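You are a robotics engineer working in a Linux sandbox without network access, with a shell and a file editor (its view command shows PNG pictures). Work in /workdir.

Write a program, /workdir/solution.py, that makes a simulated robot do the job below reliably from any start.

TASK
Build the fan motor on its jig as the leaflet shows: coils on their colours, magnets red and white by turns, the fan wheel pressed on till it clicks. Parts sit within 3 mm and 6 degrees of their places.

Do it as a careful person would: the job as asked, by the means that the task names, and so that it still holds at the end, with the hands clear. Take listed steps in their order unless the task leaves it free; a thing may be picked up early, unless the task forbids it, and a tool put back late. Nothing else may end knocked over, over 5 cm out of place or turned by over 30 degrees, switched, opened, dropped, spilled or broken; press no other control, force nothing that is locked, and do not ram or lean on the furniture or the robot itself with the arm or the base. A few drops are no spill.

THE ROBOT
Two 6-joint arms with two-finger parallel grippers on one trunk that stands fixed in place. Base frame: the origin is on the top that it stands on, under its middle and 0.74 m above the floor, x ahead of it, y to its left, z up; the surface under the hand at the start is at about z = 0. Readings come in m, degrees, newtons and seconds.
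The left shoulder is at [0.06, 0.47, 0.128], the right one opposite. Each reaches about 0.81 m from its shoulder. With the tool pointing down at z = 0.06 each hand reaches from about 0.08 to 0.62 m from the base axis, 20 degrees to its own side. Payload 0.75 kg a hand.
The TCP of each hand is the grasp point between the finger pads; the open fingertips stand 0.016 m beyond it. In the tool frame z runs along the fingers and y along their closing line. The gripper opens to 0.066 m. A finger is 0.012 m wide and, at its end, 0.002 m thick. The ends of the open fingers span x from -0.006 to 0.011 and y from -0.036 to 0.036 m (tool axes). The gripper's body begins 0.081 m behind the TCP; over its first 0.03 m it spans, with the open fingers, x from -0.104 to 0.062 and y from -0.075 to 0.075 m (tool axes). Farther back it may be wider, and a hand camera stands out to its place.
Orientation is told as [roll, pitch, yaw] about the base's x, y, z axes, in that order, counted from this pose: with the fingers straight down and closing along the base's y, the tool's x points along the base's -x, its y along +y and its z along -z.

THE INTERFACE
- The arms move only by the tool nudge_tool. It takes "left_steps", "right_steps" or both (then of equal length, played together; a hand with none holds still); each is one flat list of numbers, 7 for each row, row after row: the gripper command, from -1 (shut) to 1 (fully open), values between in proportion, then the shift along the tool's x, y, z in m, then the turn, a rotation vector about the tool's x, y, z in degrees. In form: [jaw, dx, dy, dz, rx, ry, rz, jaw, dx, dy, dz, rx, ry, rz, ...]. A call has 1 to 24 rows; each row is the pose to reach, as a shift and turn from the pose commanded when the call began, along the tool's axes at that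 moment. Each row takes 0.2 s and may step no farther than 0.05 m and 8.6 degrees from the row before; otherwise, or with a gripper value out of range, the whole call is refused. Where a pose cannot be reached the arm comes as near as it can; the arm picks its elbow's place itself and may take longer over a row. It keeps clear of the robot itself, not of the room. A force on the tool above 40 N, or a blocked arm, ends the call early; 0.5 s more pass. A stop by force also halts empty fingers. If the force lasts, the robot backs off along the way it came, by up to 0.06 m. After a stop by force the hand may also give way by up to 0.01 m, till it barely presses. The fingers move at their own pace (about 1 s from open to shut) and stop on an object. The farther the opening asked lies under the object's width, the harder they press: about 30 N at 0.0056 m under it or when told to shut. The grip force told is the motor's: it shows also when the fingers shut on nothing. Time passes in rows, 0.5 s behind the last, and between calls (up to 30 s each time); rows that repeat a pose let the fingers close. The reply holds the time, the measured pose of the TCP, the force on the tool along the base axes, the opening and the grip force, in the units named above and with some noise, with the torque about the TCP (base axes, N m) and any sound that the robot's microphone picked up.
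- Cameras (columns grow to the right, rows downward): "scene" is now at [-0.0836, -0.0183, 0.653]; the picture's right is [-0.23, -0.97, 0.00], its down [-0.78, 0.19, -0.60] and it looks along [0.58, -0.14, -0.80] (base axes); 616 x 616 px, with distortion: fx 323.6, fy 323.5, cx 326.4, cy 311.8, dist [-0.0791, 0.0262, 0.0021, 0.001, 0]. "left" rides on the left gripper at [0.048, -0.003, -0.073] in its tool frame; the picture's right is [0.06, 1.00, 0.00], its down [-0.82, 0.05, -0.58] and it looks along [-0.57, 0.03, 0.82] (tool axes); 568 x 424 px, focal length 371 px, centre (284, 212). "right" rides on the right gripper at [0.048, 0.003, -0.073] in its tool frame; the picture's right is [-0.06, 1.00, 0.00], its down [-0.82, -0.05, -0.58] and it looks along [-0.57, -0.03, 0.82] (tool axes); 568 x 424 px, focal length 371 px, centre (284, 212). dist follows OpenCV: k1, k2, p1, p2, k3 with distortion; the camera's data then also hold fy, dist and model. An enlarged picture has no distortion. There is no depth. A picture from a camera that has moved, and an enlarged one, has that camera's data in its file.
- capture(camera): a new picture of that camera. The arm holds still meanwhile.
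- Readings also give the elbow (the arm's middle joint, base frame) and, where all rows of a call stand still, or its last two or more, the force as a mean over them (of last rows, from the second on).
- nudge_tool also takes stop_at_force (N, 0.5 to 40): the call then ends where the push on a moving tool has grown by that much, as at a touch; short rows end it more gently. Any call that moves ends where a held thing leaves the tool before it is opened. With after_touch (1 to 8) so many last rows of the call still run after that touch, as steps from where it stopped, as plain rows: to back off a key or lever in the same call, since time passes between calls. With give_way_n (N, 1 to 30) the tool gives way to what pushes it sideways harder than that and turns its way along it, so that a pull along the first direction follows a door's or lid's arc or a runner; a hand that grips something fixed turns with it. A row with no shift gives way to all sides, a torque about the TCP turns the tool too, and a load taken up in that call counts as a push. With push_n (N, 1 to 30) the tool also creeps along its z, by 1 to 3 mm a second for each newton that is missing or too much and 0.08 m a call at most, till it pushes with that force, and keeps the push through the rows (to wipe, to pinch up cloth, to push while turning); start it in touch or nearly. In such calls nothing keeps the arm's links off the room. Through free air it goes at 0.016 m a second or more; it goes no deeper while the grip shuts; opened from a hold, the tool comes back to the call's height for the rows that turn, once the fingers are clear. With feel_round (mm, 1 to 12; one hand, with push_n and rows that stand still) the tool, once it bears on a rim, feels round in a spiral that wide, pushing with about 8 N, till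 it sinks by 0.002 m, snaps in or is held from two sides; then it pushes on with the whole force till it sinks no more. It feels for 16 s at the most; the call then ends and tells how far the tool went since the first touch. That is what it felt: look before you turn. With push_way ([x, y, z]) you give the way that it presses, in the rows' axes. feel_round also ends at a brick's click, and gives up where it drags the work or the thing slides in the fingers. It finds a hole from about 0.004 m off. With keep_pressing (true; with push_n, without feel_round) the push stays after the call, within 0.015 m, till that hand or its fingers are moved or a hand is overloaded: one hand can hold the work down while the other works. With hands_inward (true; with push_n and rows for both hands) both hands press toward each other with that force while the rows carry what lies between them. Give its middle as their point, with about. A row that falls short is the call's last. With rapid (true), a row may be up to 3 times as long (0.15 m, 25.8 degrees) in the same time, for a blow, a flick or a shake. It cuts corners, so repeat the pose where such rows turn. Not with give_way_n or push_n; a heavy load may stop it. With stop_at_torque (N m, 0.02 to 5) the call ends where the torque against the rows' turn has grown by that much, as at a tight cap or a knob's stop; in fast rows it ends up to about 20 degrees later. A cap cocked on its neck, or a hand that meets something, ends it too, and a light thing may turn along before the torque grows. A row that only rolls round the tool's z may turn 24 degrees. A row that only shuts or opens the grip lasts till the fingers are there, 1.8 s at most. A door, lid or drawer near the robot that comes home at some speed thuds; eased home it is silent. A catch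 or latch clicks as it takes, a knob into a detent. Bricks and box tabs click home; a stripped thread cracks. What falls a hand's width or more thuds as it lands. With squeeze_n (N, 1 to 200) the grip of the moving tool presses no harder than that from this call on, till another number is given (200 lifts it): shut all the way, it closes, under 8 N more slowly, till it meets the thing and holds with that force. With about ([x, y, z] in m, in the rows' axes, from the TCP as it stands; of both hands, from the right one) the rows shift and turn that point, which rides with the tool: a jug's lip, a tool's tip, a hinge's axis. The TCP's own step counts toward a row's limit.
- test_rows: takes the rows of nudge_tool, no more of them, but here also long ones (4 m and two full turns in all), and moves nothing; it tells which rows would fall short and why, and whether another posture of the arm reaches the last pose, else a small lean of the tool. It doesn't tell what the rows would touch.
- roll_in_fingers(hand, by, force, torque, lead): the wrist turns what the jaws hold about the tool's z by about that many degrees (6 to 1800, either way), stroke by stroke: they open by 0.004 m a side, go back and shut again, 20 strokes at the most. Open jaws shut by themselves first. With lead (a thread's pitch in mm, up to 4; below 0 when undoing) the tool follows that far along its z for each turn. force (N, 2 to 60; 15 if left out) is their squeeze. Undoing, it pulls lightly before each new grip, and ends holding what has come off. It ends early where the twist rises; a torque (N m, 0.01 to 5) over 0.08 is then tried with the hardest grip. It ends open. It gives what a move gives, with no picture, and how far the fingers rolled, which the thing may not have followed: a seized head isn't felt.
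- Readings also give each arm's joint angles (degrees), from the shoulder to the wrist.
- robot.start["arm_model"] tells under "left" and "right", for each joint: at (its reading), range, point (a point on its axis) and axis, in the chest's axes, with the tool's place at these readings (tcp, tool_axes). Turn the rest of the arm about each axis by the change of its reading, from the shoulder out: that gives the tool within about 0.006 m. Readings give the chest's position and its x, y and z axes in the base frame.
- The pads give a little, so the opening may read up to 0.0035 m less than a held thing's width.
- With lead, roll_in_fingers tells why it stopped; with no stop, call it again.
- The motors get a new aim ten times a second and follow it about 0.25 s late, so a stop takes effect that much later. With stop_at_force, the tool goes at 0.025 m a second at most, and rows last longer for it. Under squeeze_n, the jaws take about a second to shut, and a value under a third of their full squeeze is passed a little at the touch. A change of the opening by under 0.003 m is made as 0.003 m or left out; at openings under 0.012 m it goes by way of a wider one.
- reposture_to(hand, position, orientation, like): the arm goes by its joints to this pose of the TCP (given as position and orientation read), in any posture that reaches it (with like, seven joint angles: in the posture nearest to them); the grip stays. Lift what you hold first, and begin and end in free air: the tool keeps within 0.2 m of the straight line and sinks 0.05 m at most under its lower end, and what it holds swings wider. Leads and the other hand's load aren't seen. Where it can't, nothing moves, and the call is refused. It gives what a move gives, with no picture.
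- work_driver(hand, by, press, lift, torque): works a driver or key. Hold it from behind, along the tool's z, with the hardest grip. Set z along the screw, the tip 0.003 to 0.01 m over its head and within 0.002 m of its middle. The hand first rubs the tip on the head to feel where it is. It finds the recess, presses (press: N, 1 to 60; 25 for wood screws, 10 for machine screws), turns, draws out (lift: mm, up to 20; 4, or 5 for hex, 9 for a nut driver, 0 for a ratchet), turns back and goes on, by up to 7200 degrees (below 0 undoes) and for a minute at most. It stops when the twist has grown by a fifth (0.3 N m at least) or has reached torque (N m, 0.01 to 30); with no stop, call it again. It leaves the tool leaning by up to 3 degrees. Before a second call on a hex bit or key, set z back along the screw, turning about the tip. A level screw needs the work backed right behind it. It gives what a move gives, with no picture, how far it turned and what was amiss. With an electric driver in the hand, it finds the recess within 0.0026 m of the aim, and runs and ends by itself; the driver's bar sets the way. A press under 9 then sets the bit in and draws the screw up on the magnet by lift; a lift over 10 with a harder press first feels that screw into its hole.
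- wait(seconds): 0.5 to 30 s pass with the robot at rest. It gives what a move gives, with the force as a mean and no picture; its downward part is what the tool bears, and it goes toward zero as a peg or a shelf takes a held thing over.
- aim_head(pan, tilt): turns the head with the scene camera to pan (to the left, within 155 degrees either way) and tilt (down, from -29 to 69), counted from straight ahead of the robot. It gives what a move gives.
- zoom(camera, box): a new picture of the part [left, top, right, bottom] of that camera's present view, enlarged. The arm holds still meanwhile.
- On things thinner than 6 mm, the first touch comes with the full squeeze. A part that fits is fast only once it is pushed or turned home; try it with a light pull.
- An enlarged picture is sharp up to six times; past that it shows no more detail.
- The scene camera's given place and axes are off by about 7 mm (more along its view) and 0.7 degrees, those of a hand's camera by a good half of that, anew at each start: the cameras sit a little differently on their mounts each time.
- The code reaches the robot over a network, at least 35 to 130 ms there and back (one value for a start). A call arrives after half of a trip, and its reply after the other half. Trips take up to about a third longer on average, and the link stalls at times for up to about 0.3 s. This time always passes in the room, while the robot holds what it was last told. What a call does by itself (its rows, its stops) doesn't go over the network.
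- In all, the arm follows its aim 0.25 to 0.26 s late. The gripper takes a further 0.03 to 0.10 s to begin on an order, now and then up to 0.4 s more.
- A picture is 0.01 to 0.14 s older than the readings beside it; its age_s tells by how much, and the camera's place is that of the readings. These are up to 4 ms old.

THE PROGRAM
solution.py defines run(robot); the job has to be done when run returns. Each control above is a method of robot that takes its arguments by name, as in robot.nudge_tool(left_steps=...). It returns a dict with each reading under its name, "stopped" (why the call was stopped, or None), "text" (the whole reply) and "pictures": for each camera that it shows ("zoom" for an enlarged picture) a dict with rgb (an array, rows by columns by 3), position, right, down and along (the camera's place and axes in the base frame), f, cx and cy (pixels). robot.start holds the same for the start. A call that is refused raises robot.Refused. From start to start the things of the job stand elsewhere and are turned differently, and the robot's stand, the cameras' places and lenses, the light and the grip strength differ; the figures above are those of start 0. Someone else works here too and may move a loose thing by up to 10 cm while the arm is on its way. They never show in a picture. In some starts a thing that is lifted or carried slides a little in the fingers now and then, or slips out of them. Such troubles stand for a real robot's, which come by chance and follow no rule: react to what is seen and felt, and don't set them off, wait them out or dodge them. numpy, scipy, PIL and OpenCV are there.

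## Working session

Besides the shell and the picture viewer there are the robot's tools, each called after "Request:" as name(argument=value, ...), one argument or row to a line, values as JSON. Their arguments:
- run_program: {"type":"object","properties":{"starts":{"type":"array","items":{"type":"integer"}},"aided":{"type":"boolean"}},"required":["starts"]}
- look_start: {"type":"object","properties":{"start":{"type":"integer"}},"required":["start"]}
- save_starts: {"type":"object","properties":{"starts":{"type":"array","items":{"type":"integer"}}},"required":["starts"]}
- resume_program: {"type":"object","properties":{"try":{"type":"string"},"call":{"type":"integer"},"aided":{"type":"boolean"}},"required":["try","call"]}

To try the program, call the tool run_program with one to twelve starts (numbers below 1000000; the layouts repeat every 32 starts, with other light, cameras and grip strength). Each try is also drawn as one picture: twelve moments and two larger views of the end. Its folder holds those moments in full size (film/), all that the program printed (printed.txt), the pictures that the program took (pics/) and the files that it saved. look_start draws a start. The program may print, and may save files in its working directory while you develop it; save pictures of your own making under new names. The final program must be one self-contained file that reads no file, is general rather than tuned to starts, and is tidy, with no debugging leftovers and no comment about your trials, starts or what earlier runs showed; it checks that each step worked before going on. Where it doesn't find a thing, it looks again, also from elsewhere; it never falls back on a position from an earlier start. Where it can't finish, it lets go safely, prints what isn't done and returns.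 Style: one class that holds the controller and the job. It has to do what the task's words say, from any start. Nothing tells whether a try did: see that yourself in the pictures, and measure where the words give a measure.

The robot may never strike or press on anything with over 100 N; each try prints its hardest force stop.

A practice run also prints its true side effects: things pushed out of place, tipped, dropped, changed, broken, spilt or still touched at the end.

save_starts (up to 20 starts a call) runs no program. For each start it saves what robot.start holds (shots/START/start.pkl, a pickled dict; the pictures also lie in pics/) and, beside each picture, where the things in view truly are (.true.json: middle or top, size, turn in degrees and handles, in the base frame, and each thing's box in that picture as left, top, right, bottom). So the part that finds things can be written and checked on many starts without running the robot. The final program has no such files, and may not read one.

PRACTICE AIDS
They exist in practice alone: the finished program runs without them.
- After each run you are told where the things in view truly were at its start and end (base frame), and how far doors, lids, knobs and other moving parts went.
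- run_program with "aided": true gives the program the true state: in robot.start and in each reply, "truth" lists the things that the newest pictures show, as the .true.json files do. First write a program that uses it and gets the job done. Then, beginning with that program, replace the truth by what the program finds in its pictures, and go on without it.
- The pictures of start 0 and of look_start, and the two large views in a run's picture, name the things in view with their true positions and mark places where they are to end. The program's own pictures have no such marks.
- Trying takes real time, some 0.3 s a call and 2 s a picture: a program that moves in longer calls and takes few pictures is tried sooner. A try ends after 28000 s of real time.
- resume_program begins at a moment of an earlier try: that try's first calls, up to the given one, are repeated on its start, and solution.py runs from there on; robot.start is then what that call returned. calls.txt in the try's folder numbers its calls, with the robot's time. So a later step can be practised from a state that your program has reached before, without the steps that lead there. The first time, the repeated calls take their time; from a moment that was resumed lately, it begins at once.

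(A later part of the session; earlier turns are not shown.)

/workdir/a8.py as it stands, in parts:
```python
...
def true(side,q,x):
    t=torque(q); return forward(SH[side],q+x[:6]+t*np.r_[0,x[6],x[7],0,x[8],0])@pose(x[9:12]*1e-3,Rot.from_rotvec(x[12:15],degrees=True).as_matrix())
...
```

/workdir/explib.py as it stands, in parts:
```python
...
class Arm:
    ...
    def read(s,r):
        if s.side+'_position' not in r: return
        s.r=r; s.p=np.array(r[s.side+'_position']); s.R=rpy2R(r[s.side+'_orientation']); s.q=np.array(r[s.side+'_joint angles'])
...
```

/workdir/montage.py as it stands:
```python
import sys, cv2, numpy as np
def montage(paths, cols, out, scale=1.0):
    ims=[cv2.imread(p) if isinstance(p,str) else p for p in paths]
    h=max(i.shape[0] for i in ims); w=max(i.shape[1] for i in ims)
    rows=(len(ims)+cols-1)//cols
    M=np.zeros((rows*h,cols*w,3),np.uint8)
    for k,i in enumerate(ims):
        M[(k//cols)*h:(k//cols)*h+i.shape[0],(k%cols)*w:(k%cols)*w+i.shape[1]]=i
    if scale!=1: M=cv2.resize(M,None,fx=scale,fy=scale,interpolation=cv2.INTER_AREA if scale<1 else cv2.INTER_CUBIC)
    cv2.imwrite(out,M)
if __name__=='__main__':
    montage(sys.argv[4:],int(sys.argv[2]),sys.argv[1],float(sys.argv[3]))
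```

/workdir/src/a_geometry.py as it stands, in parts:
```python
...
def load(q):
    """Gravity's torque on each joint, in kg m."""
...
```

```bash
cd /workdir && cat src/d_motion.py src/e_look.py
```

```text
class FanMotorBuilder:
    """The controller of both arms and the job that they do."""

    def __init__(self, robot):
        self.robot = robot
        self.arms = [NS(side=side, calibration=np.zeros(17), covariance=np.diag(CALIBRATION_SIGMA ** 2),
                        bias=np.zeros(6), opening=MAX_GAP, held=None, parked=False) for side in SHOULDER]
        self.loose = []     # the parts on the bench
        self.built = []     # the jig and the parts on it
        self.take_readings(robot.start)
        for arm in self.arms:
            arm.command = forward(arm.side, arm.q)
            arm.given_mount = inv(arm.command) @ camera_pose(robot.start["pictures"][arm.side])
            arm.mount = arm.given_mount

    # ------------------------------------------------------------ moving

    def take_readings(self, reply):
        for arm in self.arms:
            turn = Rotation.from_euler("xyz", reply[f"{arm.side}_orientation"], degrees=True)
            arm.q = inverse(arm.side, pose(reply[f"{arm.side}_position"], turn.as_matrix() @ FINGERS_DOWN))
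            arm.gap = reply[f"{arm.side}_finger_gap"]
            arm.joints = reply[f"{arm.side}_joint angles"]
        return reply

    @staticmethod
    def tool(arm):
        return true_pose(arm.side, arm.calibration, arm.q)

    def reposture(self, arm, command):
        """Goes to a pose given outright, after which the commanded pose is known again."""
        angles = Rotation.from_matrix(command[:3, :3] @ FINGERS_DOWN).as_euler("xyz", degrees=True)
        self.take_readings(self.robot.reposture_to(hand=arm.side, position=command[:3, 3].tolist(),
                                                   orientation=angles.tolist(), like=list(arm.joints)))
        arm.command = command

    def send(self, arm, commands, **options):
        """Plays commanded poses as rows, split up where they step too far."""
        poses, last = [], arm.command
        for command in commands:
            step = difference(command, last)
            count = int(max(norm(step[:3]) / 0.048, np.degrees(norm(step[3:])) / 8.3)) + 1
            poses += [changed(last, step * (k + 1) / count) for k in range(count)]
            last = command
        for first in range(0, len(poses), 24):
            rows = []
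            for command in poses[first:first + 24]:
                step = difference(inv(arm.command) @ command, np.eye(4))
                rows += [2 * arm.opening / MAX_GAP - 1, *step[:3].tolist(), *np.degrees(step[3:]).tolist()]
            reply = self.take_readings(self.robot.nudge_tool(**{f"{arm.side}_steps": rows}, **options))
            arm.command, arm.parked = command, False
            if reply["stopped"]:
                arm.command = forward(arm.side, arm.q + SAG * load(arm.q))
                raise RuntimeError(f"the {arm.side} arm was stopped: {reply['stopped']}")
        if arm.held and arm.gap < arm.held.model.width - 0.007:
            raise RuntimeError(f"the {arm.held.kind} slipped out of the {arm.side} hand")
        return reply

    def follow(self, arm, path, free=True):
        """Leads the tool through true poses, commanding ahead by each joint's sag and friction."""
        commands, last, start = [], arm.q, arm.q
        for T in path:
            q = joints_for(arm.side, arm.calibration, T)
            way = np.clip((q - last) / DEAD_ZONE, -1, 1)
            aim = q + SAG * load(q) + arm.bias + FRICTION * way
            commands.append(forward(arm.side, aim))
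            last = q
        self.send(arm, commands)
        if free:
            lag = aim - arm.q - SAG * load(arm.q) - arm.bias
            slid = (abs(way) == 1) & ((arm.q - start) * way > DEAD_ZONE)
            surprise = np.where(slid, lag - FRICTION * way, lag - lag.clip(-FRICTION, FRICTION))
            arm.bias += 0.2 * surprise.clip(-0.6, 0.6)

    def move(self, arm, goal, pace=0.025, free=True):
        """A straight move, by at most pace metres a row."""
        start = self.tool(arm)
        step = difference(goal, start)
        count = int(max(norm(step[:3]) / pace, np.degrees(norm(step[3:])) / 6)) + 1
        self.follow(arm, [changed(start, step * (k + 1) / count) for k in range(count)], free)

    def miss(self, arm, goal):
        """How far the fingertips are from where the goal has them."""
        return apply(self.tool(arm), TIP) - apply(goal, TIP)

    def settle(self, arm, goal, level, height, pace=0.015):
        """Moves to the goal and corrects till the level and the height are within tolerance."""
        for attempt in range(10):
            miss, ease = self.miss(arm, goal), 1 + 0.08 * attempt
            if norm(miss[:2]) < level * ease and abs(miss[2]) < height * ease:
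                return
            self.move(arm, goal, pace)
        if norm(self.miss(arm, goal)) > 0.006:
            raise RuntimeError(f"the {arm.side} hand does not get to its place")

    def safe_height(self, arm):
        """The height at which the fingertips, and what they hold, pass over everything."""
        tops = [thing.T[2, 3] + thing.model.height for thing in self.built]
        return max(tops + [0.035]) + 0.02 + (arm.held.model.grip if arm.held else 0)

    def rise(self, arm, height):
        T = self.tool(arm)
        short = height - apply(T, TIP)[2]
        if short > 0.004:
            self.move(arm, shifted(T, short * UP), 0.015)

    def travel(self, arm, goal):
        """Rises, leads the wrist straight across but not close by the shoulder, and comes down."""
        for other in self.arms:
            if other is not arm:
                self.park(other)
        safe, shoulder = self.safe_height(arm), SHOULDER[arm.side][:2]
        if apart(self.tool(arm), goal) < 0.03 and norm(difference(goal, self.tool(arm))[3:]) < 0.2:
            return self.move(arm, goal)
        self.rise(arm, safe)
        ends = []
        for T in (self.tool(arm), goal):
            wrist, heading = (T[:3, 3] - HAND * T[:3, 2])[:2] - shoulder, bearing_of(np.cross(T[:3, 1], UP))
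            lean = Rotation.from_matrix(rot_z(-heading) @ T[:3, :3] @ FINGERS_DOWN).as_rotvec()
            ends.append(np.r_[wrist, max(apply(T, TIP)[2], safe), wrapped(heading - bearing_of(wrist)), lean])
        nearest = min(norm(ends[0][:2]), norm(ends[1][:2]), 0.3)
        change = ends[1] - ends[0]
        turn = abs(change[3] + wrapped(bearing_of(ends[1]) - bearing_of(ends[0])))
        count = int(max(norm(change[:3]) / 0.03, turn / 6, np.degrees(norm(change[4:])) / 5)) + 1
        path = []
        for k in range(count):
            state = ends[0] + change * (k + 1) / count
            wrist = state[:2] * max(1, nearest / norm(state[:2]))
            axes = rot_z(bearing_of(wrist) + state[3]) @ Rotation.from_rotvec(state[4:]).as_matrix() @ FINGERS_DOWN
            path.append(pose(np.r_[shoulder + wrist + HAND * axes[:2, 2], state[2] - (axes @ TIP)[2]], axes))
        self.follow(arm, path)
        if self.miss(arm, goal)[2] > 0.004:
            self.move(arm, goal)

    @staticmethod
    def rest_pose(arm):
        return pose((0.33, SHOULDER[arm.side][1], 0.24), tool_axes(0, 0))

    def park(self, arm):
        if not arm.parked:
            self.rise(arm, 0.12)
            self.reposture(arm, self.rest_pose(arm))
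            arm.parked = True

    def open_to(self, arm, opening):
        """Sets the fingers while the arm keeps its command; 0 grips."""
        arm.opening = float(min(opening, MAX_GAP))
        self.send(arm, [arm.command])

    # ------------------------------------------------------------ looking

    def look(self, arm):
        """A picture from the hand's camera, placed by the arm's calibration, the fingers masked."""
        view = view_of(self.robot.capture(camera=arm.side)["pictures"][arm.side])
        arm.q = inverse(arm.side, view.T @ inv(arm.given_mount))
        view.T = arm.mount
        for sign in (-1, 1):
            outline = project(view, finger_points(arm.gap, sign, FINGER[:, 0])).round().astype(np.int32)
            cv2.fillConvexPoly(view.clear, cv2.convexHull(outline), 0)
        view.clear = cv2.erode(view.clear, np.ones((9, 9)))
        view.T = self.tool(arm) @ arm.mount
        return view

    def calibrate_camera(self, arm):
        """Finds where the camera truly sits on the hand, from the fingers' outline."""
        sign = np.sign(SHOULDER[arm.side][1])
        for heading in (-50, -90, -20):
            self.travel(arm, pose((0.25, sign * 0.33, 0.17), tool_axes(sign * heading, -20)))
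            found = NS(T=np.eye(4), covariance=spread(0.004, 0.004, 0.4, 0.4))
            for gap, span in ((0.026, 0.012), (0.06, 0.002)):
                self.open_to(arm, gap)
                view = view_of(self.robot.capture(camera=arm.side)["pictures"][arm.side])
                view.T = arm.given_mount
                found = lock(view, fingers(arm.gap), found.T, found.covariance + spread(3e-4, 3e-4, 0, 0), span)
                if found.score < 0.6:
                    break
            else:
                arm.mount = inv(found.T) @ arm.given_mount
                return
        print(f"The {arm.side} camera does not find its fingers; its given place is used.")

    def around(self, arm, thing):
        """What may hide a thing from this arm's camera."""
        others = [other for other in self.built + self.loose if other is not thing and apart(other.T, thing.T) < 0.15]
        if arm.held and arm.held is not thing:
            others.append(NS(model=arm.held.model, T=self.tool(arm) @ arm.in_hand))
        return others

    def locate(self, arm, view, thing, slack, span, turns=(0,)):
        """Finds a thing, and shares its offset between its own place and the arm's calibration.

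        slack is the covariance of the thing's pose. This is one step of a Kalman filter.
        """
        tool, steps = self.tool(arm), np.diag(CALIBRATION_SIGMA * 1e-3)
        lever = np.transpose([difference(tool @ inv(true_pose(arm.side, arm.calibration + step, arm.q)) @ thing.T,
                                         thing.T) / step.sum() for step in steps])
        covariance = arm.covariance + np.diag(0.03 * CALIBRATION_SIGMA) ** 2
        noise = spread(2e-4, 5e-4, 1.5, 1) if thing.model.small else spread(1e-4, 2e-4, 0.15, 0.1)
        total = lever @ covariance @ lever.T + slack + noise
        span += 2.5 * np.sqrt(np.diag(lever @ covariance @ lever.T)[:2].max())
        found = lock(view, thing.model, thing.T, total, span, self.around(arm, thing), turns)
        if found.score < 0.5 or found.count < 25:
            return False
        offset = np.linalg.solve(total, difference(found.T, thing.T))
        gain = covariance @ lever.T @ inv(total)
        arm.calibration = arm.calibration + covariance @ lever.T @ offset
        arm.covariance = covariance - gain @ (total - found.covariance) @ gain.T
        thing.T = changed(thing.T, slack @ offset)
        view.T = self.tool(arm) @ arm.mount
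        return True

    def locate_loose(self, arm, part, roughly):
        slack = spread(0.012, 2e-4, 0.1, 4) if roughly else spread(0.001, 2e-4, 0.1, 1)
        turns = (-6, -3, 0, 3, 6) if roughly and part.model.period else (0,)
        return self.locate(arm, self.look(arm), part, slack, 0.03 if roughly else 0.004, turns)

    def locate_built(self, arm, view, thing):
        slack = {"jig": spread(0, 0, 0, 0), "stator board": spread(2e-4, 1e-4, 0.05, 0.2),
                 "rotor disc": spread(3e-4, 3e-4, 0.3, 6)}[thing.kind]
        turns = range(-12, 13, 3) if thing.kind == "rotor disc" else (0,)
        before = thing.T
        if not self.locate(arm, view, thing, slack, 0.004, turns):
            return False
        for other in self.built:
            if other.base is thing:
                other.T = thing.T @ inv(before) @ other.T
        return True

    def locate_held(self, arm, view):
        """Measures how the held part lies in the fingers."""
        tool, model = self.tool(arm), arm.held.model
        found = lock(view, model, tool @ arm.in_hand, spread(0.002, 0.002, 3, 3), 0.004)
        if found.score < 0.4:
            return False
        arm.in_hand = inv(tool) @ found.T
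        return True

    def bench_views(self):
        """Enlarged pictures of the whole bench from the head, with the arms out of the way."""
        for arm in self.arms:
            self.park(arm)
        self.robot.aim_head(pan=0, tilt=62)
        whole = view_of(self.robot.capture(camera="scene")["pictures"]["scene"])
        size = np.array(whole.clear.shape[::-1])
        for x in (0.14, 0.44):
            for y in (-0.45, -0.15, 0.15, 0.45):
                half = 0.23 * whole.f / apply(inv(whole.T), (x, y, 0))[2]
                middle = project(whole, (x, y, 0)).clip(half, size - half)
                box = np.r_[middle - half, middle + half].tolist()
                yield view_of(self.robot.zoom(camera="scene", box=box)["pictures"]["zoom"]), upright(x, y)

    def survey(self):
        """Finds the jig and every part that is still loose."""
        wanted = ["jig"] + [step.kind for step in STEPS]
        wanted = wanted[len(self.built):]
        found = []
        for view, middle in self.bench_views():
            for kind in set(wanted):
                model = MODELS[kind]
                turns = np.arange(0, model.period or 1, 8 if model.period == 360 else 5)
                hits = search(view, model, middle, 0.2, 0.001 if model.small else 0.0025,
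                              (-4, 0, 4) if kind == "jig" else turns, count=8 if model.small else 1)
                for hit in (hit for hit in hits if hit.score > 0.25):
                    result = fit(view, model, hit.T, hit.T, spread(0.005, 0.004, 1, 5), reaches=(6, 4, 3, 2))
                    if result.score > 0.55 and colour_of(view, apply(result.T, model.patch)) == model.colour:
                        found.append(NS(kind=kind, model=model, base=None, T=upright(*hit.T[:2, 3], 0, yaw_of(result.T)),
                                        merit=result.score + hit.score))
        self.loose = []
        for thing in sorted(found, key=lambda thing: (thing.model.small, -thing.merit)):
            taken = any(apart(thing.T, other.T) < 0.75 * (thing.model.radius + other.model.radius)
                        for other in self.built + self.loose)
            if thing.kind in wanted and not taken:
                wanted.remove(thing.kind)
                (self.built if thing.kind == "jig" else self.loose).append(thing)
        return wanted
```

```bash
cd /workdir && cat src/f_plan.py src/g_job.py && cat runs/013_start3/printed.txt | cut -c1-220 | head -120
```

```text
    # ------------------------------------------------------------ planning

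    def obstacles(self, part):
        """Everything on the bench but the part, as upright cylinders (x, y, radius, top)."""
        cylinders = [(*other.T[:2, 3], other.model.radius + 0.003, other.model.height * (1 if other.model.small else 0.6))
                     for other in self.loose if other is not part]
        for thing in self.built + self.loose:
            if thing is not part:
                cylinders += [(*apply(thing.T, (x, y, 0))[:2], radius + 0.0005, thing.T[2, 3] + top + 0.001)
                              for x, y, radius, _, top in thing.model.solids]
        return np.array(cylinders)

    def strain(self, arm, T):
        """What a tool pose costs the arm: much near the end of its reach and its joints' limits."""
        q = joints_for(arm.side, arm.calibration, T)
        if not (36 < q[2] < 170 and -80 < q[1] < 66 and abs(q[3]) < 75 and 15 < q[4] < 118 and abs(q[5]) < 160):
            return np.inf
        return (max(0, 62 - q[2]) / 15) ** 2 + (q[3] / 45) ** 2 + (q[5] / 120) ** 2

    def crowding(self, arm, T, points, obstacles, wall):
        """What a tool pose costs in nearness to the things, the robot and the leaflet behind."""
        points = apply(T, points)
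        to_things = clearance(points, obstacles)
        to_robot = clearance(points - arm.calibration[8:11], ROBOT)
        to_wall = wall - (points[:, 0] - 0.6 * points[:, 2]).max()
        return ((max(0, 0.004 - to_things) / 0.0012) ** 2 + (max(0, 0.02 - to_robot) / 0.008) ** 2
                + (max(0, 0.01 - to_wall) / 0.01) ** 2)

    def grips(self, arm, part, T, headings, lean, opening, lifts=(0,)):
        """For each heading, the cost of holding the part at T, and the lift that makes it least."""
        points, obstacles = hand_points(part.model.width + opening), self.obstacles(part)
        wall = max(self.built[0].T[0, 3] + 0.13, T[0, 3] + part.model.radius + 0.02)
        result = np.tile([np.inf, 0], (len(headings), 1))
        for row, heading in zip(result, headings):
            tool = grip_pose(part.model, T, heading, lean)
            strain = max(self.strain(arm, tool), self.strain(arm, shifted(tool, (0.085 - tool[2, 3]) * UP)))
            if strain < np.inf:
                row[:] = min((strain + lift / 0.005 + self.crowding(arm, shifted(tool, lift * UP), points, obstacles, wall),
                              lift) for lift in lifts)
        return result.T

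    def plan(self, part, goal, depth, arms):
        """The arm, lean and headings that take a part to its goal with the least cost."""
        headings = np.arange(-180, 180, 10)
        turn = wrapped(yaw_of(goal) - yaw_of(part.T)) if part.model.period else 0
        fits = (headings[:, None] - headings) % (part.model.period or 10) == 0
        lifts = np.arange(0, max(depth - 0.004, 0.001), 0.003)
        best = NS(cost=np.inf)
        for arm in arms:
            for lean in (0, 8, -10, 15, -20, 21, 27, 33):
                if (lean / 18) ** 2 > best.cost:
                    break
                pick, _ = self.grips(arm, part, part.T, headings, lean, PICK_ROOM)
                place, lift = self.grips(arm, part, goal, headings + turn, lean, RELEASE_ROOM, lifts)
                costs = np.where(fits, pick[:, None] + place + (lean / 18) ** 2, np.inf)
                i, j = np.unravel_index(costs.argmin(), costs.shape)
                if costs[i, j] < best.cost:
                    best = NS(cost=costs[i, j], arm=arm, part=part, lean=lean, pick=headings[i],
                              place=headings[j] + turn, lift=lift[j])
        return best

    # ------------------------------------------------------------ handling

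    def viewpoint(self, arm, tool, back):
        """A pose drawn back from a tool pose, from which the camera sees that place well."""
        T = tool @ pose((0.28 * back, 0, -back))
        return shifted(T, max(0, self.safe_height(arm) - apply(T, TIP)[2]) * UP)

    def pick(self, plan):
        """Grips the part after two close looks and lifts it."""
        arm, part, model = plan.arm, plan.part, plan.part.model
        arm.opening = model.width + PICK_ROOM

        def grip():
            return grip_pose(model, part.T, plan.pick, plan.lean)

        self.travel(arm, self.viewpoint(arm, grip(), 0.06 if model.small else 0.09))
        if not self.locate_loose(arm, part, roughly=True):
            raise RuntimeError(f"the {part.kind} is not where it was seen")
        self.move(arm, shifted(grip(), (model.height - model.grip + 0.01) * UP))
        if not self.locate_loose(arm, part, roughly=False):
            raise RuntimeError(f"the {part.kind} is no longer in its place")
        self.settle(arm, grip(), 0.001, 0.0012, pace=0.01)
        self.open_to(arm, 0)
        if abs(arm.gap - model.width) > 0.005:
            raise RuntimeError(f"the fingers missed the {part.kind}")
        self.loose.remove(part)
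        arm.held, arm.in_hand = part, inv(self.tool(arm)) @ part.T
        self.rise(arm, part.T[2, 3] + model.grip + 0.03)
        self.locate_held(arm, self.look(arm))

    def put(self, plan, step, base):
        """Lines the held part up over its seat, lowers it in and lets go."""
        arm, part = plan.arm, plan.part
        yaw = yaw_of(part.T) + plan.place - plan.pick

        def goal(height):
            seat = base.T @ step.seat
            turn = wrapped(yaw - yaw_of(seat))
            turn -= wrapped(turn, part.model.period) if part.model.period else 0
            return seat @ upright(0, 0, height, turn) @ inv(arm.in_hand)

        self.travel(arm, goal(step.depth + 0.02))
        for height in (0.006, 0.003):
            view = self.look(arm)
            self.locate_built(arm, view, base)
            self.locate_held(arm, view)
            self.settle(arm, goal(step.depth + height), 0.0006, 0.0015)
        for attempt in range(4):
            self.move(arm, goal(plan.lift - 0.001 * (1 + attempt)), pace=0.004, free=False)
            if self.miss(arm, goal(plan.lift))[2] < 0.0015:
                break
        part.T, arm.held = self.tool(arm) @ arm.in_hand, None
        self.open_to(arm, arm.gap + RELEASE_ROOM + 0.001)
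        tool = self.tool(arm)
        self.move(arm, shifted(tool, (part.model.height - part.model.grip + 0.012) * UP), pace=0.008)
        arm.opening = MAX_GAP
        self.move(arm, self.viewpoint(arm, tool, 0.05))

    def seated(self, arm, part, step, base):
        """Looks whether the part sits in its seat, and notes where it is."""
        view = self.look(arm)
        seat = base.T @ step.seat
        part.T = seat @ upright(0, 0, 0, yaw_of(inv(seat) @ part.T))
        self.built.append(part)
        part.base = base
        self.locate_built(arm, view, base)
        found = lock(view, part.model, part.T, spread(0.002, 0.004, 3, 3), 0.004, self.around(arm, part))
        off = inv(base.T @ step.seat) @ found.T
        if not part.model.small:
            part.T = found.T
        return found.score > 0.45 and norm(off[:3, 3]) < 0.0025 and tilt_of(off) < 5

    # ------------------------------------------------------------ the job

    def study(self, arm, thing, heading, lean, back=0.08):
        """Looks at a part of the build with the empty hand, which calibrates the arm there."""
        axes = tool_axes(heading, lean)
        arm.opening = MAX_GAP
        self.travel(arm, self.viewpoint(arm, pose(apply(thing.T, thing.model.height * UP) - axes @ TIP, axes), back))
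        return self.locate_built(arm, self.look(arm), thing)

    def prepare(self):
        self.survey()
        jig = self.built[0]
        for arm in self.arms:
            self.calibrate_camera(arm)
            outward = bearing_of(jig.T[:3, 3] - SHOULDER[arm.side])
            for turn, lean, back in ((0, 10, 0.14), (60, 0, 0.1), (-60, 0, 0.1)):
                reachable = norm(jig.T[:2, 3] - SHOULDER[arm.side][:2]) < 0.55
                self.study(arm, jig, outward + turn * (1 if reachable else 0.4), lean if reachable else 22, back)

    def do_step(self, step):
        base = next(thing for thing in self.built if thing.kind == step.base)
        plans = [self.plan(part, base.T @ step.seat, step.depth, self.arms)
                 for part in self.loose if part.kind == step.kind]
        plan = min(plans, key=lambda plan: plan.cost)
        if not plan.part.model.small:
            self.study(plan.arm, base, plan.place, plan.lean, 0.04)
        self.pick(plan)
        self.put(plan, step, base)
        self.seated(plan.arm, plan.part, step, base)

    def build(self):
        self.prepare()
        for step in STEPS:
            self.do_step(step)
        for arm in self.arms:
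            self.park(arm)


def run(robot):
    FanMotorBuilder(robot).build()
#12 survey missing [] [('jig', '[288 -55]', 0), ('stator board', '[385 102]', 90), ('red coil', '[178 231]', 0), ('red coil', '[68 63]', 0), ('red coil', '[445 269]', 3)]
#14    gap 26.0 -> 26.1
#15    lock calibrate_camera fingers s1.00 n103 [0.1 -2.3 -2.6] [0.2 -0.1 0.1]
#16    gap 60.0 -> 60.1
#17    lock calibrate_camera fingers s1.00 n103 [0.1 0.0 -0.2] [-0.0 0.1 -0.1]
#19    lock locate_built jig s0.96 n139 [-3.0 6.7 0.3] [-1.5 3.4 5.1]
#21    lock locate_built jig s0.90 n128 [0.7 1.3 -1.2] [0.3 0.1 0.0]
#23    lock locate_built jig s0.91 n132 [1.5 -0.5 0.9] [-0.3 -0.2 0.1]
#27    gap 26.0 -> 26.1
#28    lock calibrate_camera fingers s1.00 n103 [-5.9 -3.5 4.3] [-0.3 -0.3 -0.2]
#29    gap 60.0 -> 60.1
#30    lock calibrate_camera fingers s1.00 n103 [0.0 -0.0 -0.0] [-0.1 -0.0 -0.0]
#32    lock locate_built jig s0.98 n124 [0.1 10.8 4.5] [1.6 0.8 -1.8]
#34    lock locate_built jig s0.98 n135 [0.7 1.1 0.1] [0.1 0.1 0.0]
#36    lock locate_built jig s0.95 n101 [-2.4 0.2 -0.0] [-0.1 0.2 0.0]
#39    lock locate_built jig s0.98 n108 [0.0 0.4 -0.4] [0.0 -0.0 0.0]
#39 PICK stator board left [385 102 0] cost 0.7 lean 8 pick 0 place -91 lift 0 t=39
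#41    lock locate_loose stator board s0.97 n250 [1.4 2.7 -1.0] [-0.1 0.0 0.0]
#43    lock locate_loose stator board s0.97 n170 [-0.1 -0.2 -0.3] [-0.0 -0.1 0.0]
#46    settle 3 [0.5 -0.4 1.1]
#47    gap 0.0 -> 15.2
#49    lock locate_held stator board s0.92 n133 [-0.1 -0.6 0.8] [-0.2 -0.1 0.0]
#53    lock locate_built jig s0.00 n0 [0.0 0.0 0.0] [0.0 0.0 0.0]
#53    lock locate_held stator board s0.96 n137 [0.0 0.0 -0.0] [0.0 0.0 0.0]
#55    settle 2 [-0.4 -0.4 -0.4]
#56    lock locate_built jig s0.82 n18 [-2.0 -0.1 0.5] [-0.0 0.2 0.0]
#56    lock locate_held stator board s0.96 n137 [-0.0 -0.0 0.0] [-0.0 0.0 -0.0]
#59    settle 3 [0.2 -0.6 0.9]
#60    lower [0.2 -0.1 2.1] F [0.8, -2.7, 7.4]
#61    gap 21.2 -> 21.1
#64    lock locate_built jig s0.97 n110 [0.0 -0.0 0.4] [0.0 -0.0 0.0]
#64    lock seated stator board s0.97 n281 [0.0 -0.9 0.8] [0.2 -0.0 -0.3]
#64 SEATED stator board
#64 PICK red coil left [178 231 0] cost 0.2 lean 8 pick -60 place -70 lift 0 t=58
#66    lock locate_loose red coil s0.99 n79 [-2.5 5.5 -0.1] [-0.0 -0.2 -0.0]
#68    lock locate_loose red coil s0.88 n70 [0.4 -0.2 0.1] [-0.6 -0.4 -0.0]
#69    settle 1 [-0.1 0.8 -0.7]
#70    gap 0.0 -> 19.5
#72    lock locate_held red coil s0.91 n56 [-0.0 0.4 0.3] [-1.2 -0.3 -0.0]
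#76    lock locate_built stator board s0.97 n148 [-0.4 0.2 -0.4] [0.1 0.0 -0.0]
#76    lock locate_held red coil s0.89 n55 [-0.0 0.2 0.2] [0.1 -0.4 -0.0]
#81    settle 5 [-0.5 -0.5 0.9]
#82    lock locate_built stator board s0.97 n141 [0.3 0.3 0.2] [0.0 -0.1 0.1]
#82    lock locate_held red coil s0.91 n56 [0.0 -0.1 -0.1] [-0.1 0.1 -0.0]
#85    settle 3 [0.2 0.4 -1.8]
#86    lower [-0.2 0.2 1.6] F [-0.9, 0.4, 7.5]
#87    gap 25.5 -> 25.4
#90    lock locate_built stator board s0.97 n246 [0.1 0.1 0.1] [-0.1 -0.1 0.1]
#90    lock seated red coil s0.95 n76 [-0.1 0.0 0.4] [-0.5 -0.3 -0.0]
#90 SEATED red coil
#90 PICK red coil right [68 63 0] cost 1.8 lean -10 pick 30 place 50 lift 0 t=77
#94    lock locate_loose red coil s0.95 n72 [-7.1 0.3 0.5] [-0.1 0.5 0.0]
#96    lock locate_loose red coil s0.82 n62 [-0.6 0.2 0.3] [0.4 0.0 0.0]
#100    settle 4 [0.4 -1.2 -1.5]
#101    gap 0.0 -> 19.1
#103    lock locate_held red coil s0.65 n39 [-0.1 -0.6 -0.3] [0.1 0.2 -0.0]
#107    lock locate_built stator board s0.95 n159 [0.1 0.2 -0.7] [-0.3 -0.1 0.2]
#107    lock locate_held red coil s0.76 n45 [-0.1 -0.1 0.3] [0.1 0.0 0.0]
#108    settle 1 [0.1 0.4 0.1]
#109    lock locate_built stator board s0.95 n161 [-0.2 0.1 -0.0] [-0.1 0.0 0.0]
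#109    lock locate_held red coil s0.70 n40 [-0.2 -0.0 0.6] [1.1 0.0 0.0]
#112    settle 3 [-0.5 0.4 -1.1]
#113    lower [-0.6 0.5 1.8] F [1.1, 1.3, 8.1]
#114    gap 25.1 -> 25.4
#117    lock locate_built stator board s0.98 n207 [0.6 0.1 -0.0] [-0.0 0.0 0.2]
#117    lock seated red coil s0.96 n73 [-0.2 0.1 2.0] [0.6 -0.4 -0.0]
#117 SEATED red coil
#117 PICK red coil left [445 269 0] cost 0.4 lean 8 pick -40 place -20 lift 0 t=101
#121    lock locate_loose red coil s0.99 n79 [1.6 3.8 0.2] [-0.0 -0.1 0.0]
#123    lock locate_loose red coil s0.88 n70 [0.2 0.1 0.0] [-0.8 -0.7 0.0]
#124    settle 1 [0.4 -0.7 1.2]
#125    gap 0.0 -> 19.9
#127    lock locate_held red coil s0.80 n53 [-0.9 -0.2 0.2] [-0.8 -0.8 -0.0]
#131    lock locate_built stator board s0.93 n103 [-0.7 -0.2 -0.0] [-0.0 -0.0 0.1]
#131    lock locate_held red coil s0.87 n57 [-0.1 0.0 0.2] [0.1 -0.2 -0.0]
#133    settle 2 [0.3 0.3 0.3]
#134    lock locate_built stator board s0.93 n84 [0.1 -0.1 0.4] [-0.0 -0.0 -0.0]
#134    lock locate_held red coil s0.83 n55 [0.0 -0.0 0.1] [-0.3 -0.2 -0.0]
#136    settle 2 [0.3 0.1 -1.1]
#137    lower [-0.2 -0.6 1.5] F [-0.8, -1.3, 6.7]
#138    gap 25.9 -> 25.7
#141    lock locate_built stator board s0.94 n168 [-0.1 -0.1 -0.1] [0.0 0.0 -0.1]
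#141    lock seated red coil s0.93 n74 [-0.1 -0.2 0.4] [-0.4 -0.8 -0.0]
#141 SEATED red coil
left cal [-1.9 -0.1 0.1 3.2 -0.1 2.4 0.3 0.4] [8.0 -5.7 1.3 0.1 -0.3 -0.3] bias [0.10 -0.21 0.34 -0.02 0.04 -0.01]
right cal [-0.3 -0.1 0.3 -1.4 0.4 -1.7 0.1 0.8] [-4.3 -2.2 0.4 -0.9 0.5 -0.0] bias [0.07 -0.11 0.14 0.05 0.13 -0.05]
t=121 built 5
```

```bash
cd /workdir && cat dev.py show.py && ls runs/013_start3 runs/013_start3/film | head -40; ls; ls shots/0 shots/0/pics
```

```text
import glob,json,pickle,sys,time,os
for _f in sorted(glob.glob('/workdir/src/[a-y]_*.py')): exec(compile(open(_f).read(),_f,'exec'))
from montage import montage
np.set_printoptions(suppress=True,linewidth=200,precision=2,floatmode='fixed',sign=' ')
def loadpic(path):
    d=json.load(open(path[:-4]+'.json')); d['rgb']=cv2.imread(path)[...,::-1].copy(); return d
def mkview(p):
    v=view_of(p); v.rgb=np.asarray(p['rgb']); return v
def darkblind(v):
    m=(v.image.max(2)<30)&(v.image.max(2)-v.image.min(2)<8)
    m=cv2.morphologyEx(m.astype(np.uint8),cv2.MORPH_OPEN,np.ones((25,25),np.uint8)); v.clear[cv2.dilate(m,np.ones((13,13),np.uint8))>0]=0; return v
def draw(v,model,T,others=(),scale=1,img=None):
    im=np.ascontiguousarray(cv2.resize(v.rgb[...,::-1],None,fx=scale,fy=scale,interpolation=cv2.INTER_CUBIC)) if img is None else img
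    E=exposed(v,model,T,others)
    if len(E): E=E[in_picture(v,apply(T,E[:,PLACE]))]
    if len(E)==0: return im
    f,n,w=find_edges(v,E,T,2); uv=project(v,apply(T,E[:,PLACE])); r=((f-uv)*n).sum(1)
    for p,ri,wi in zip(uv,r,w): cv2.circle(im,tuple(int(x) for x in np.round(((p+.5)*scale-.5)*4)),3,(0,255,0) if abs(ri)<1 and wi>.3 else (255,0,255),-1,cv2.LINE_AA,2)
    return im
def ortho(v,T,z,half,cell):
    s=np.arange(-half,half,cell)+cell/2; P=np.dstack(np.broadcast_arrays(-s[:,None],-s[None,:],z))
    return np.ascontiguousarray(cv2.remap(v.rgb,project(v,apply(T,P)).astype(np.float32),None,cv2.INTER_CUBIC)[...,::-1])
def refine(model,obs,fixed=(),rounds=3,reach=3,sig=2.0):
    """obs: list of NS(view,T,expected,cov,others). Per edge group: inward and z offset (mm)."""
    from scipy.optimize import least_squares
    from scipy.sparse import lil_matrix
    E0=np.c_[model.edges,np.zeros(len(model.edges))]
    key=np.round(np.c_[E0[:,2]*1e3,E0[:,CUE],E0[:,WEIGHT],E0[:,SIDE],np.abs(E0[:,TANGENT][:,0])==1,np.abs(E0[:,TANGENT][:,1])==1],2)
    keys,g=np.unique(key,axis=0,return_inverse=True); E0[:,14]=g.ravel(); G=len(keys); x=np.zeros((G,2))
    def moved(E,x):
        E=E.copy(); k=E[:,14].astype(int); E[:,PLACE]+=1e-3*(-x[k,:1]*E[:,INWARD]+x[k,1:]*UP); return E
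    for rd in range(rounds):
        m=NS(**{**vars(model),'edges':moved(E0,x)}); H=np.zeros((2*G,2*G)); b=np.zeros(2*G); st=np.zeros((G,3))
        for o in obs:
            r=fit(o.view,m,o.T,o.expected,o.cov,o.others,(reach+2,reach)); o.T=r.T; o.score=r.score
            E=exposed(o.view,m,o.T,o.others); E=E[in_picture(o.view,apply(o.T,E[:,PLACE]))]
            f,n,w=find_edges(o.view,E,o.T,reach); P=apply(o.T,E[:,PLACE]); miss=((f-project(o.view,P))*n).sum(1); q=apply(inv(o.view.T),P)
            S=(np.c_[n,-(n*q[:,:2]).sum(1)/q[:,2]]*o.view.f/q[:,2:])@o.view.T[:3,:3].T; Jp=np.c_[S,np.cross(P-o.T[:3,3],S)]
            k=E[:,14].astype(int); Jx=np.zeros((len(E),2*G)); i=np.arange(len(E))
            Jx[i,2*k]=-(S*(E[:,INWARD]@o.T[:3,:3].T)).sum(1)*1e-3; Jx[i,2*k+1]=S@o.T[:3,2]*1e-3
            ww=w/(1+(miss/(1.0 if rd<rounds-1 else .5))**2); A=Jp.T@(Jp*ww[:,None])+inv(o.cov); B=Jx.T@(Jp*ww[:,None])
            H+=Jx.T@(Jx*ww[:,None])-B@np.linalg.solve(A,B.T); b+=Jx.T@(ww*miss)-B@np.linalg.solve(A,Jp.T@(ww*miss)-inv(o.cov)@difference(o.T,o.expected))
            np.add.at(st,k,np.c_[np.ones(len(E)),w*(abs(miss)<1),w])
        pr=np.ones((G,2))/sig**2
        for k,j in fixed: pr[k,j]=1e9
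        H+=np.diag(pr.ravel()); x+=np.linalg.solve(H,b-(pr*x).ravel()).reshape(G,2)
    sd=np.sqrt(np.diag(inv(H))).reshape(G,2)
    for k in range(G): print(k,keys[k],'out,dz',x[k],'sd',sd[k],'n %d match %.2f strength %.2f'%(st[k,0],st[k,1]/max(1,st[k,0]),st[k,2]/max(1,st[k,0])))
    return NS(**{**vars(model),'edges':moved(E0,x)})
def loadlog(run):
    d=glob.glob(f'/workdir/runs/{run}*')[0]; L,J=pickle.load(open(d+'/log.pkl','rb')); out=[]
    for e in L:
        rgb=cv2.imdecode(J[e['call']],1); v=NS(rgb=rgb,image=None,T=e['VT'],f=e['f'],centre=e['centre'],clear=np.unpackbits(e['clear'])[:rgb.shape[0]*rgb.shape[1]].reshape(rgb.shape[:2]))
        out.append(NS(**{**e,'view':v,'model':e['model'] or MODELS[e['kind']],'others':[NS(model=MODELS[k],T=T) for k,T in e['others']]}))
    return out
def ready(e):
    if e.view.image is None: e.view.image=cv2.GaussianBlur(e.view.rgb.astype(np.float32),(0,0),.7)
    return e
def show(L,calls,cols=3,scale=.75,out='/workdir/tmp/m.png'):
    ims=[]
    for c in calls:
        im=None
        for e in L:
            if e.call==c: im=draw(ready(e).view,e.model,e.T,e.others,img=im); v=e.view
        if im is None: continue
        cv2.drawContours(im,cv2.findContours(v.clear,cv2.RETR_LIST,cv2.CHAIN_APPROX_SIMPLE)[0],-1,(255,200,0),1)
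        cv2.putText(im,str(c),(5,415),0,.7,(255,255,255),2); ims.append(im)
    if os.path.exists(out): os.remove(out)
    montage(ims,cols,out,scale)
exec(open('/workdir/dev.py').read())
show(loadlog(sys.argv[1]),[int(x) for x in sys.argv[2:]])
runs/013_start3:
calls.txt
film
film.png
log.pkl
pics
printed.txt
solution.py

runs/013_start3/film:
00_0s.png
01_10s.png
02_26s.png
03_41s.png
04_52s.png
05_63s.png
06_82s.png
07_94s.png
08_106s.png
09_119s.png
10_141s.png
11_153s.png
__pycache__
a10.py
a11.py
a12.py
a13.py
a3.py
a4.py
a5.py
a6.py
a7.py
a8.py
a9.py
build.sh
calib.py
calib2.py
dev.py
e1.py
e2.py
e3.py
e4.py
e5.py
e6.py
e7.py
e8.py
explib.py
geo.py
kin.py
models.py
montage.py
pics
plot.py
runs
shots
show.py
solution.py
src
start0
t1.py
t2.py
t3.py
tail.py
tmp
vis.py
x.py
shots/0:
pics
start.pkl

shots/0/pics:
000_left.json
000_left.png
000_left.true.json
000_right.json
000_right.png
000_right.true.json
000_scene.json
000_scene.png
000_scene.true.json
```

View /workdir/start0/pics/000_scene.png

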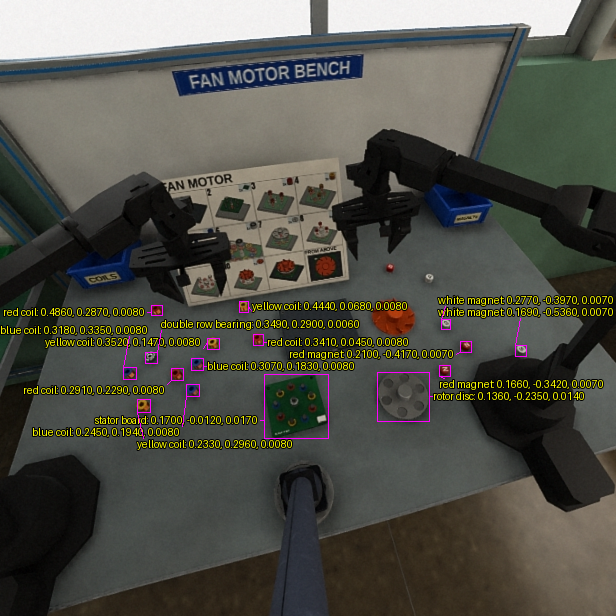

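View /workdir/runs/013_start3/film.png

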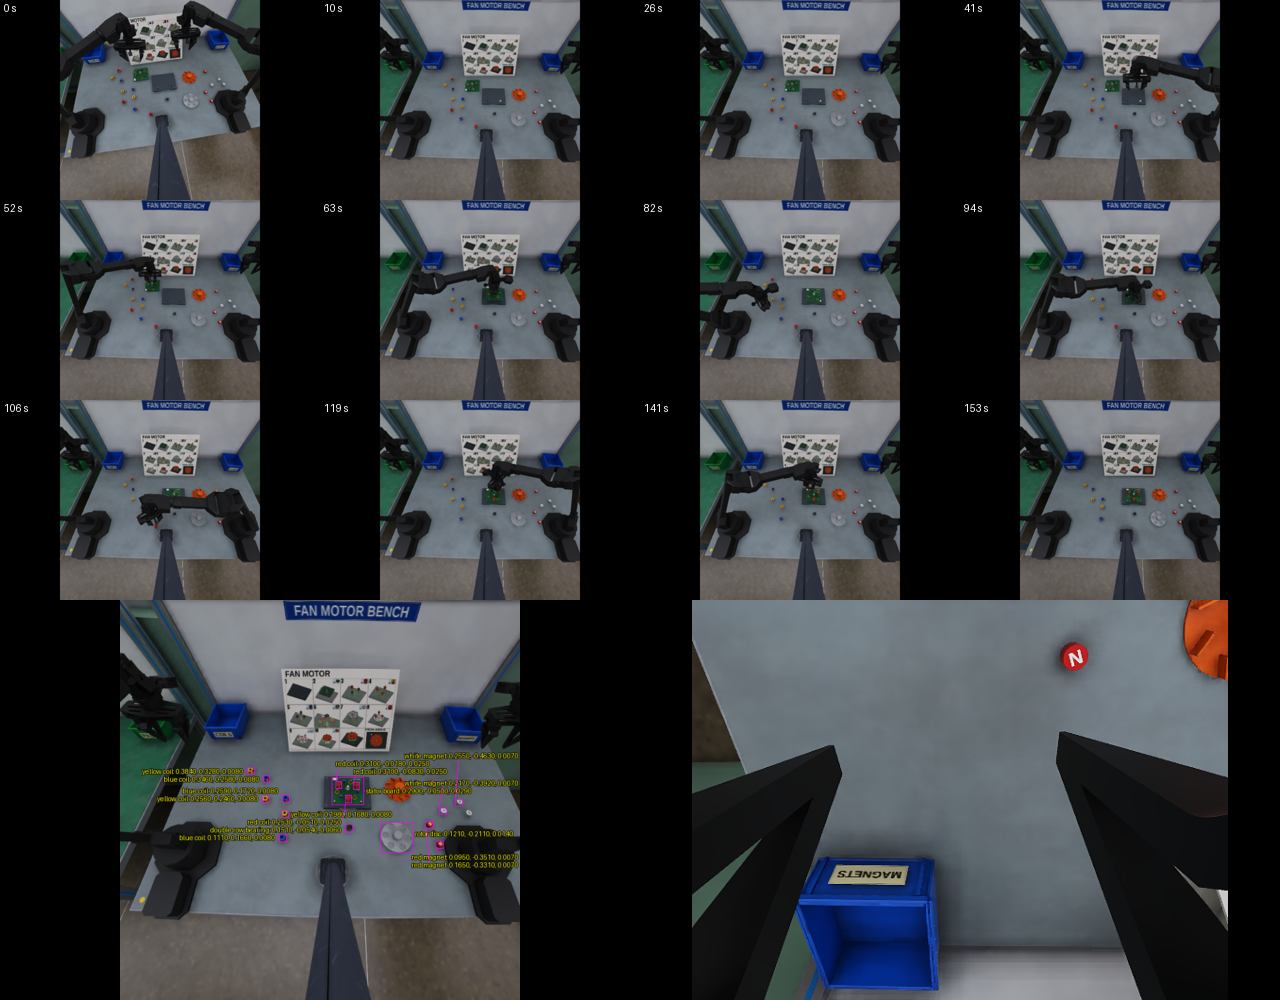

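```bash
cd /workdir && ls runs/012_start3/pics tmp | head -80; python3 -c "
import json
for s in range(12):
    d=json.load(open(f'shots/{s}/pics/000_scene.true.json'))
    t=d if isinstance(d,list) else d.get('things',d)
    if s==0: print(type(d), str(d)[:900])
"
```

```text
runs/012_start3/pics:
000_left.json
000_left.png
000_right.json
000_right.png
000_scene.json
000_scene.png
005_zoom.json
005_zoom.png
007_zoom.json
007_zoom.png
009_zoom.json
009_zoom.png
011_zoom.json
011_zoom.png
014_zoom.json
014_zoom.png
016_zoom.json
016_zoom.png
018_zoom.json
018_zoom.png
020_zoom.json
020_zoom.png

tmp:
fan.pkl
m.png
m1.png
m2.png
m3.png
obs.pkl
<class 'dict'> {'time_s': 0.0, 'things': [{'name': 'stator board', 'centre': [0.17, -0.012, 0.017], 'size': [0.112, 0.112, 0.034], 'yaw': 92.0, 'tilt': 0, 'foot_top_z': [0.0, 0.035], 'box': [264, 374, 328, 438]}, {'name': 'red coil', 'centre': [0.341, 0.045, 0.008], 'size': [0.021, 0.02, 0.016], 'yaw': -57.0, 'tilt': 0, 'foot_top_z': [0.0, 0.016], 'box': [253, 334, 263, 345]}, {'name': 'yellow coil', 'centre': [0.444, 0.068, 0.008], 'size': [0.021, 0.02, 0.016], 'yaw': -79.0, 'tilt': 0, 'foot_top_z': [0.0, 0.016], 'box': [239, 301, 248, 312]}, {'name': 'blue coil', 'centre': [0.307, 0.183, 0.008], 'size': [0.021, 0.02, 0.016], 'yaw': 11.0, 'tilt': 0, 'foot_top_z': [0.0, 0.016], 'box': [191, 358, 203, 370]}, {'name': 'red coil', 'centre': [0.291, 0.229, 0.008], 'size': [0.021, 0.02, 0.016], 'yaw': -114.0, 'tilt': 0, 'foot_top_z': [0.0, 0.016], 'box': [171, 368, 183, 380]}, {'name': 'yellow coil', 'centr
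```

```bash
cd /workdir && python3 -c "
exec(open('dev.py').read())
ims=[]
for s in range(12):
    im=cv2.imread(f'shots/{s}/pics/000_scene.png'); h,w=im.shape[:2]
    ims.append(cv2.resize(im[int(h*.3):int(h*.8),int(w*.15):int(w*.85)],(480,340),interpolation=cv2.INTER_CUBIC))
montage(ims,3,'tmp/m.png',1)
"; cat montage.py
```

```text
import sys, cv2, numpy as np
def montage(paths, cols, out, scale=1.0):
    ims=[cv2.imread(p) if isinstance(p,str) else p for p in paths]
    h=max(i.shape[0] for i in ims); w=max(i.shape[1] for i in ims)
    rows=(len(ims)+cols-1)//cols
    M=np.zeros((rows*h,cols*w,3),np.uint8)
    for k,i in enumerate(ims):
        M[(k//cols)*h:(k//cols)*h+i.shape[0],(k%cols)*w:(k%cols)*w+i.shape[1]]=i
    if scale!=1: M=cv2.resize(M,None,fx=scale,fy=scale,interpolation=cv2.INTER_AREA if scale<1 else cv2.INTER_CUBIC)
    cv2.imwrite(out,M)
if __name__=='__main__':
    montage(sys.argv[4:],int(sys.argv[2]),sys.argv[1],float(sys.argv[3]))Traceback (most recent call last):
  File "<string>", line 2, in <module>
    exec(open('dev.py').read())
    ~~~~^^^^^^^^^^^^^^^^^^^^^^^
  File "<string>", line 2, in <module>
    exec(open('dev.py').read())
    
  File "/workdir/src/e_look.py", line 4
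    def look(self, arm):
IndentationError: unexpected indent
```

View /workdir/tmp/m.png

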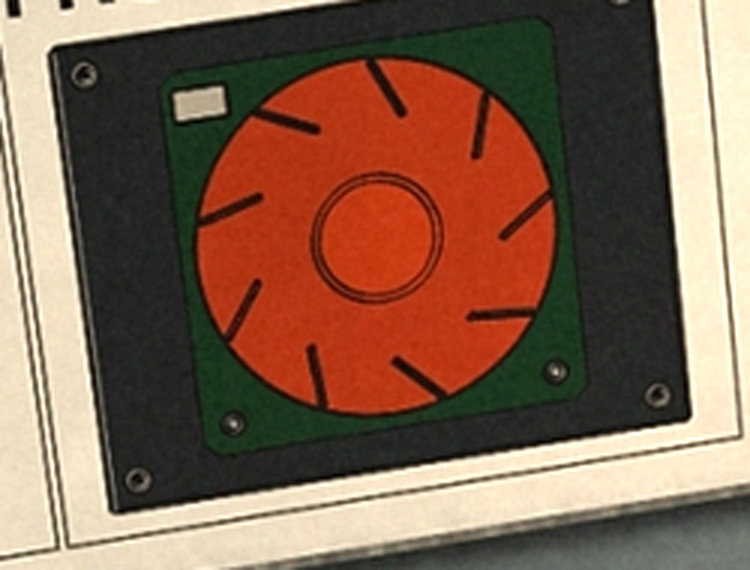

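```bash
cd /workdir && python3 - <<'E'
s=open('dev.py').read()
s=s.replace("for _f in sorted(glob.glob('/workdir/src/[a-y]_*.py')): exec(compile(open(_f).read(),_f,'exec'))","open('/workdir/tmp/all.py','w').write(''.join(open(_f).read() for _f in sorted(glob.glob('/workdir/src/[a-y]_*.py')))); exec(compile(open('/workdir/tmp/all.py').read(),'/workdir/tmp/all.py','exec'))")
open('dev.py','w').write(s)
E
mkdir -p old && mv a[0-9]*.py e[0-9].py t[0-9].py calib*.py explib.py geo.py kin.py models.py vis.py old/
python3 -c "
exec(open('dev.py').read())
ims=[]
for s in range(12):
    im=cv2.imread(f'shots/{s}/pics/000_scene.png'); h,w=im.shape[:2]
    ims.append(cv2.resize(im[int(h*.3):int(h*.8),int(w*.15):int(w*.85)],(480,340),interpolation=cv2.INTER_CUBIC))
montage(ims,3,'tmp/m.png',1)
"
```

```text
(no output)
```

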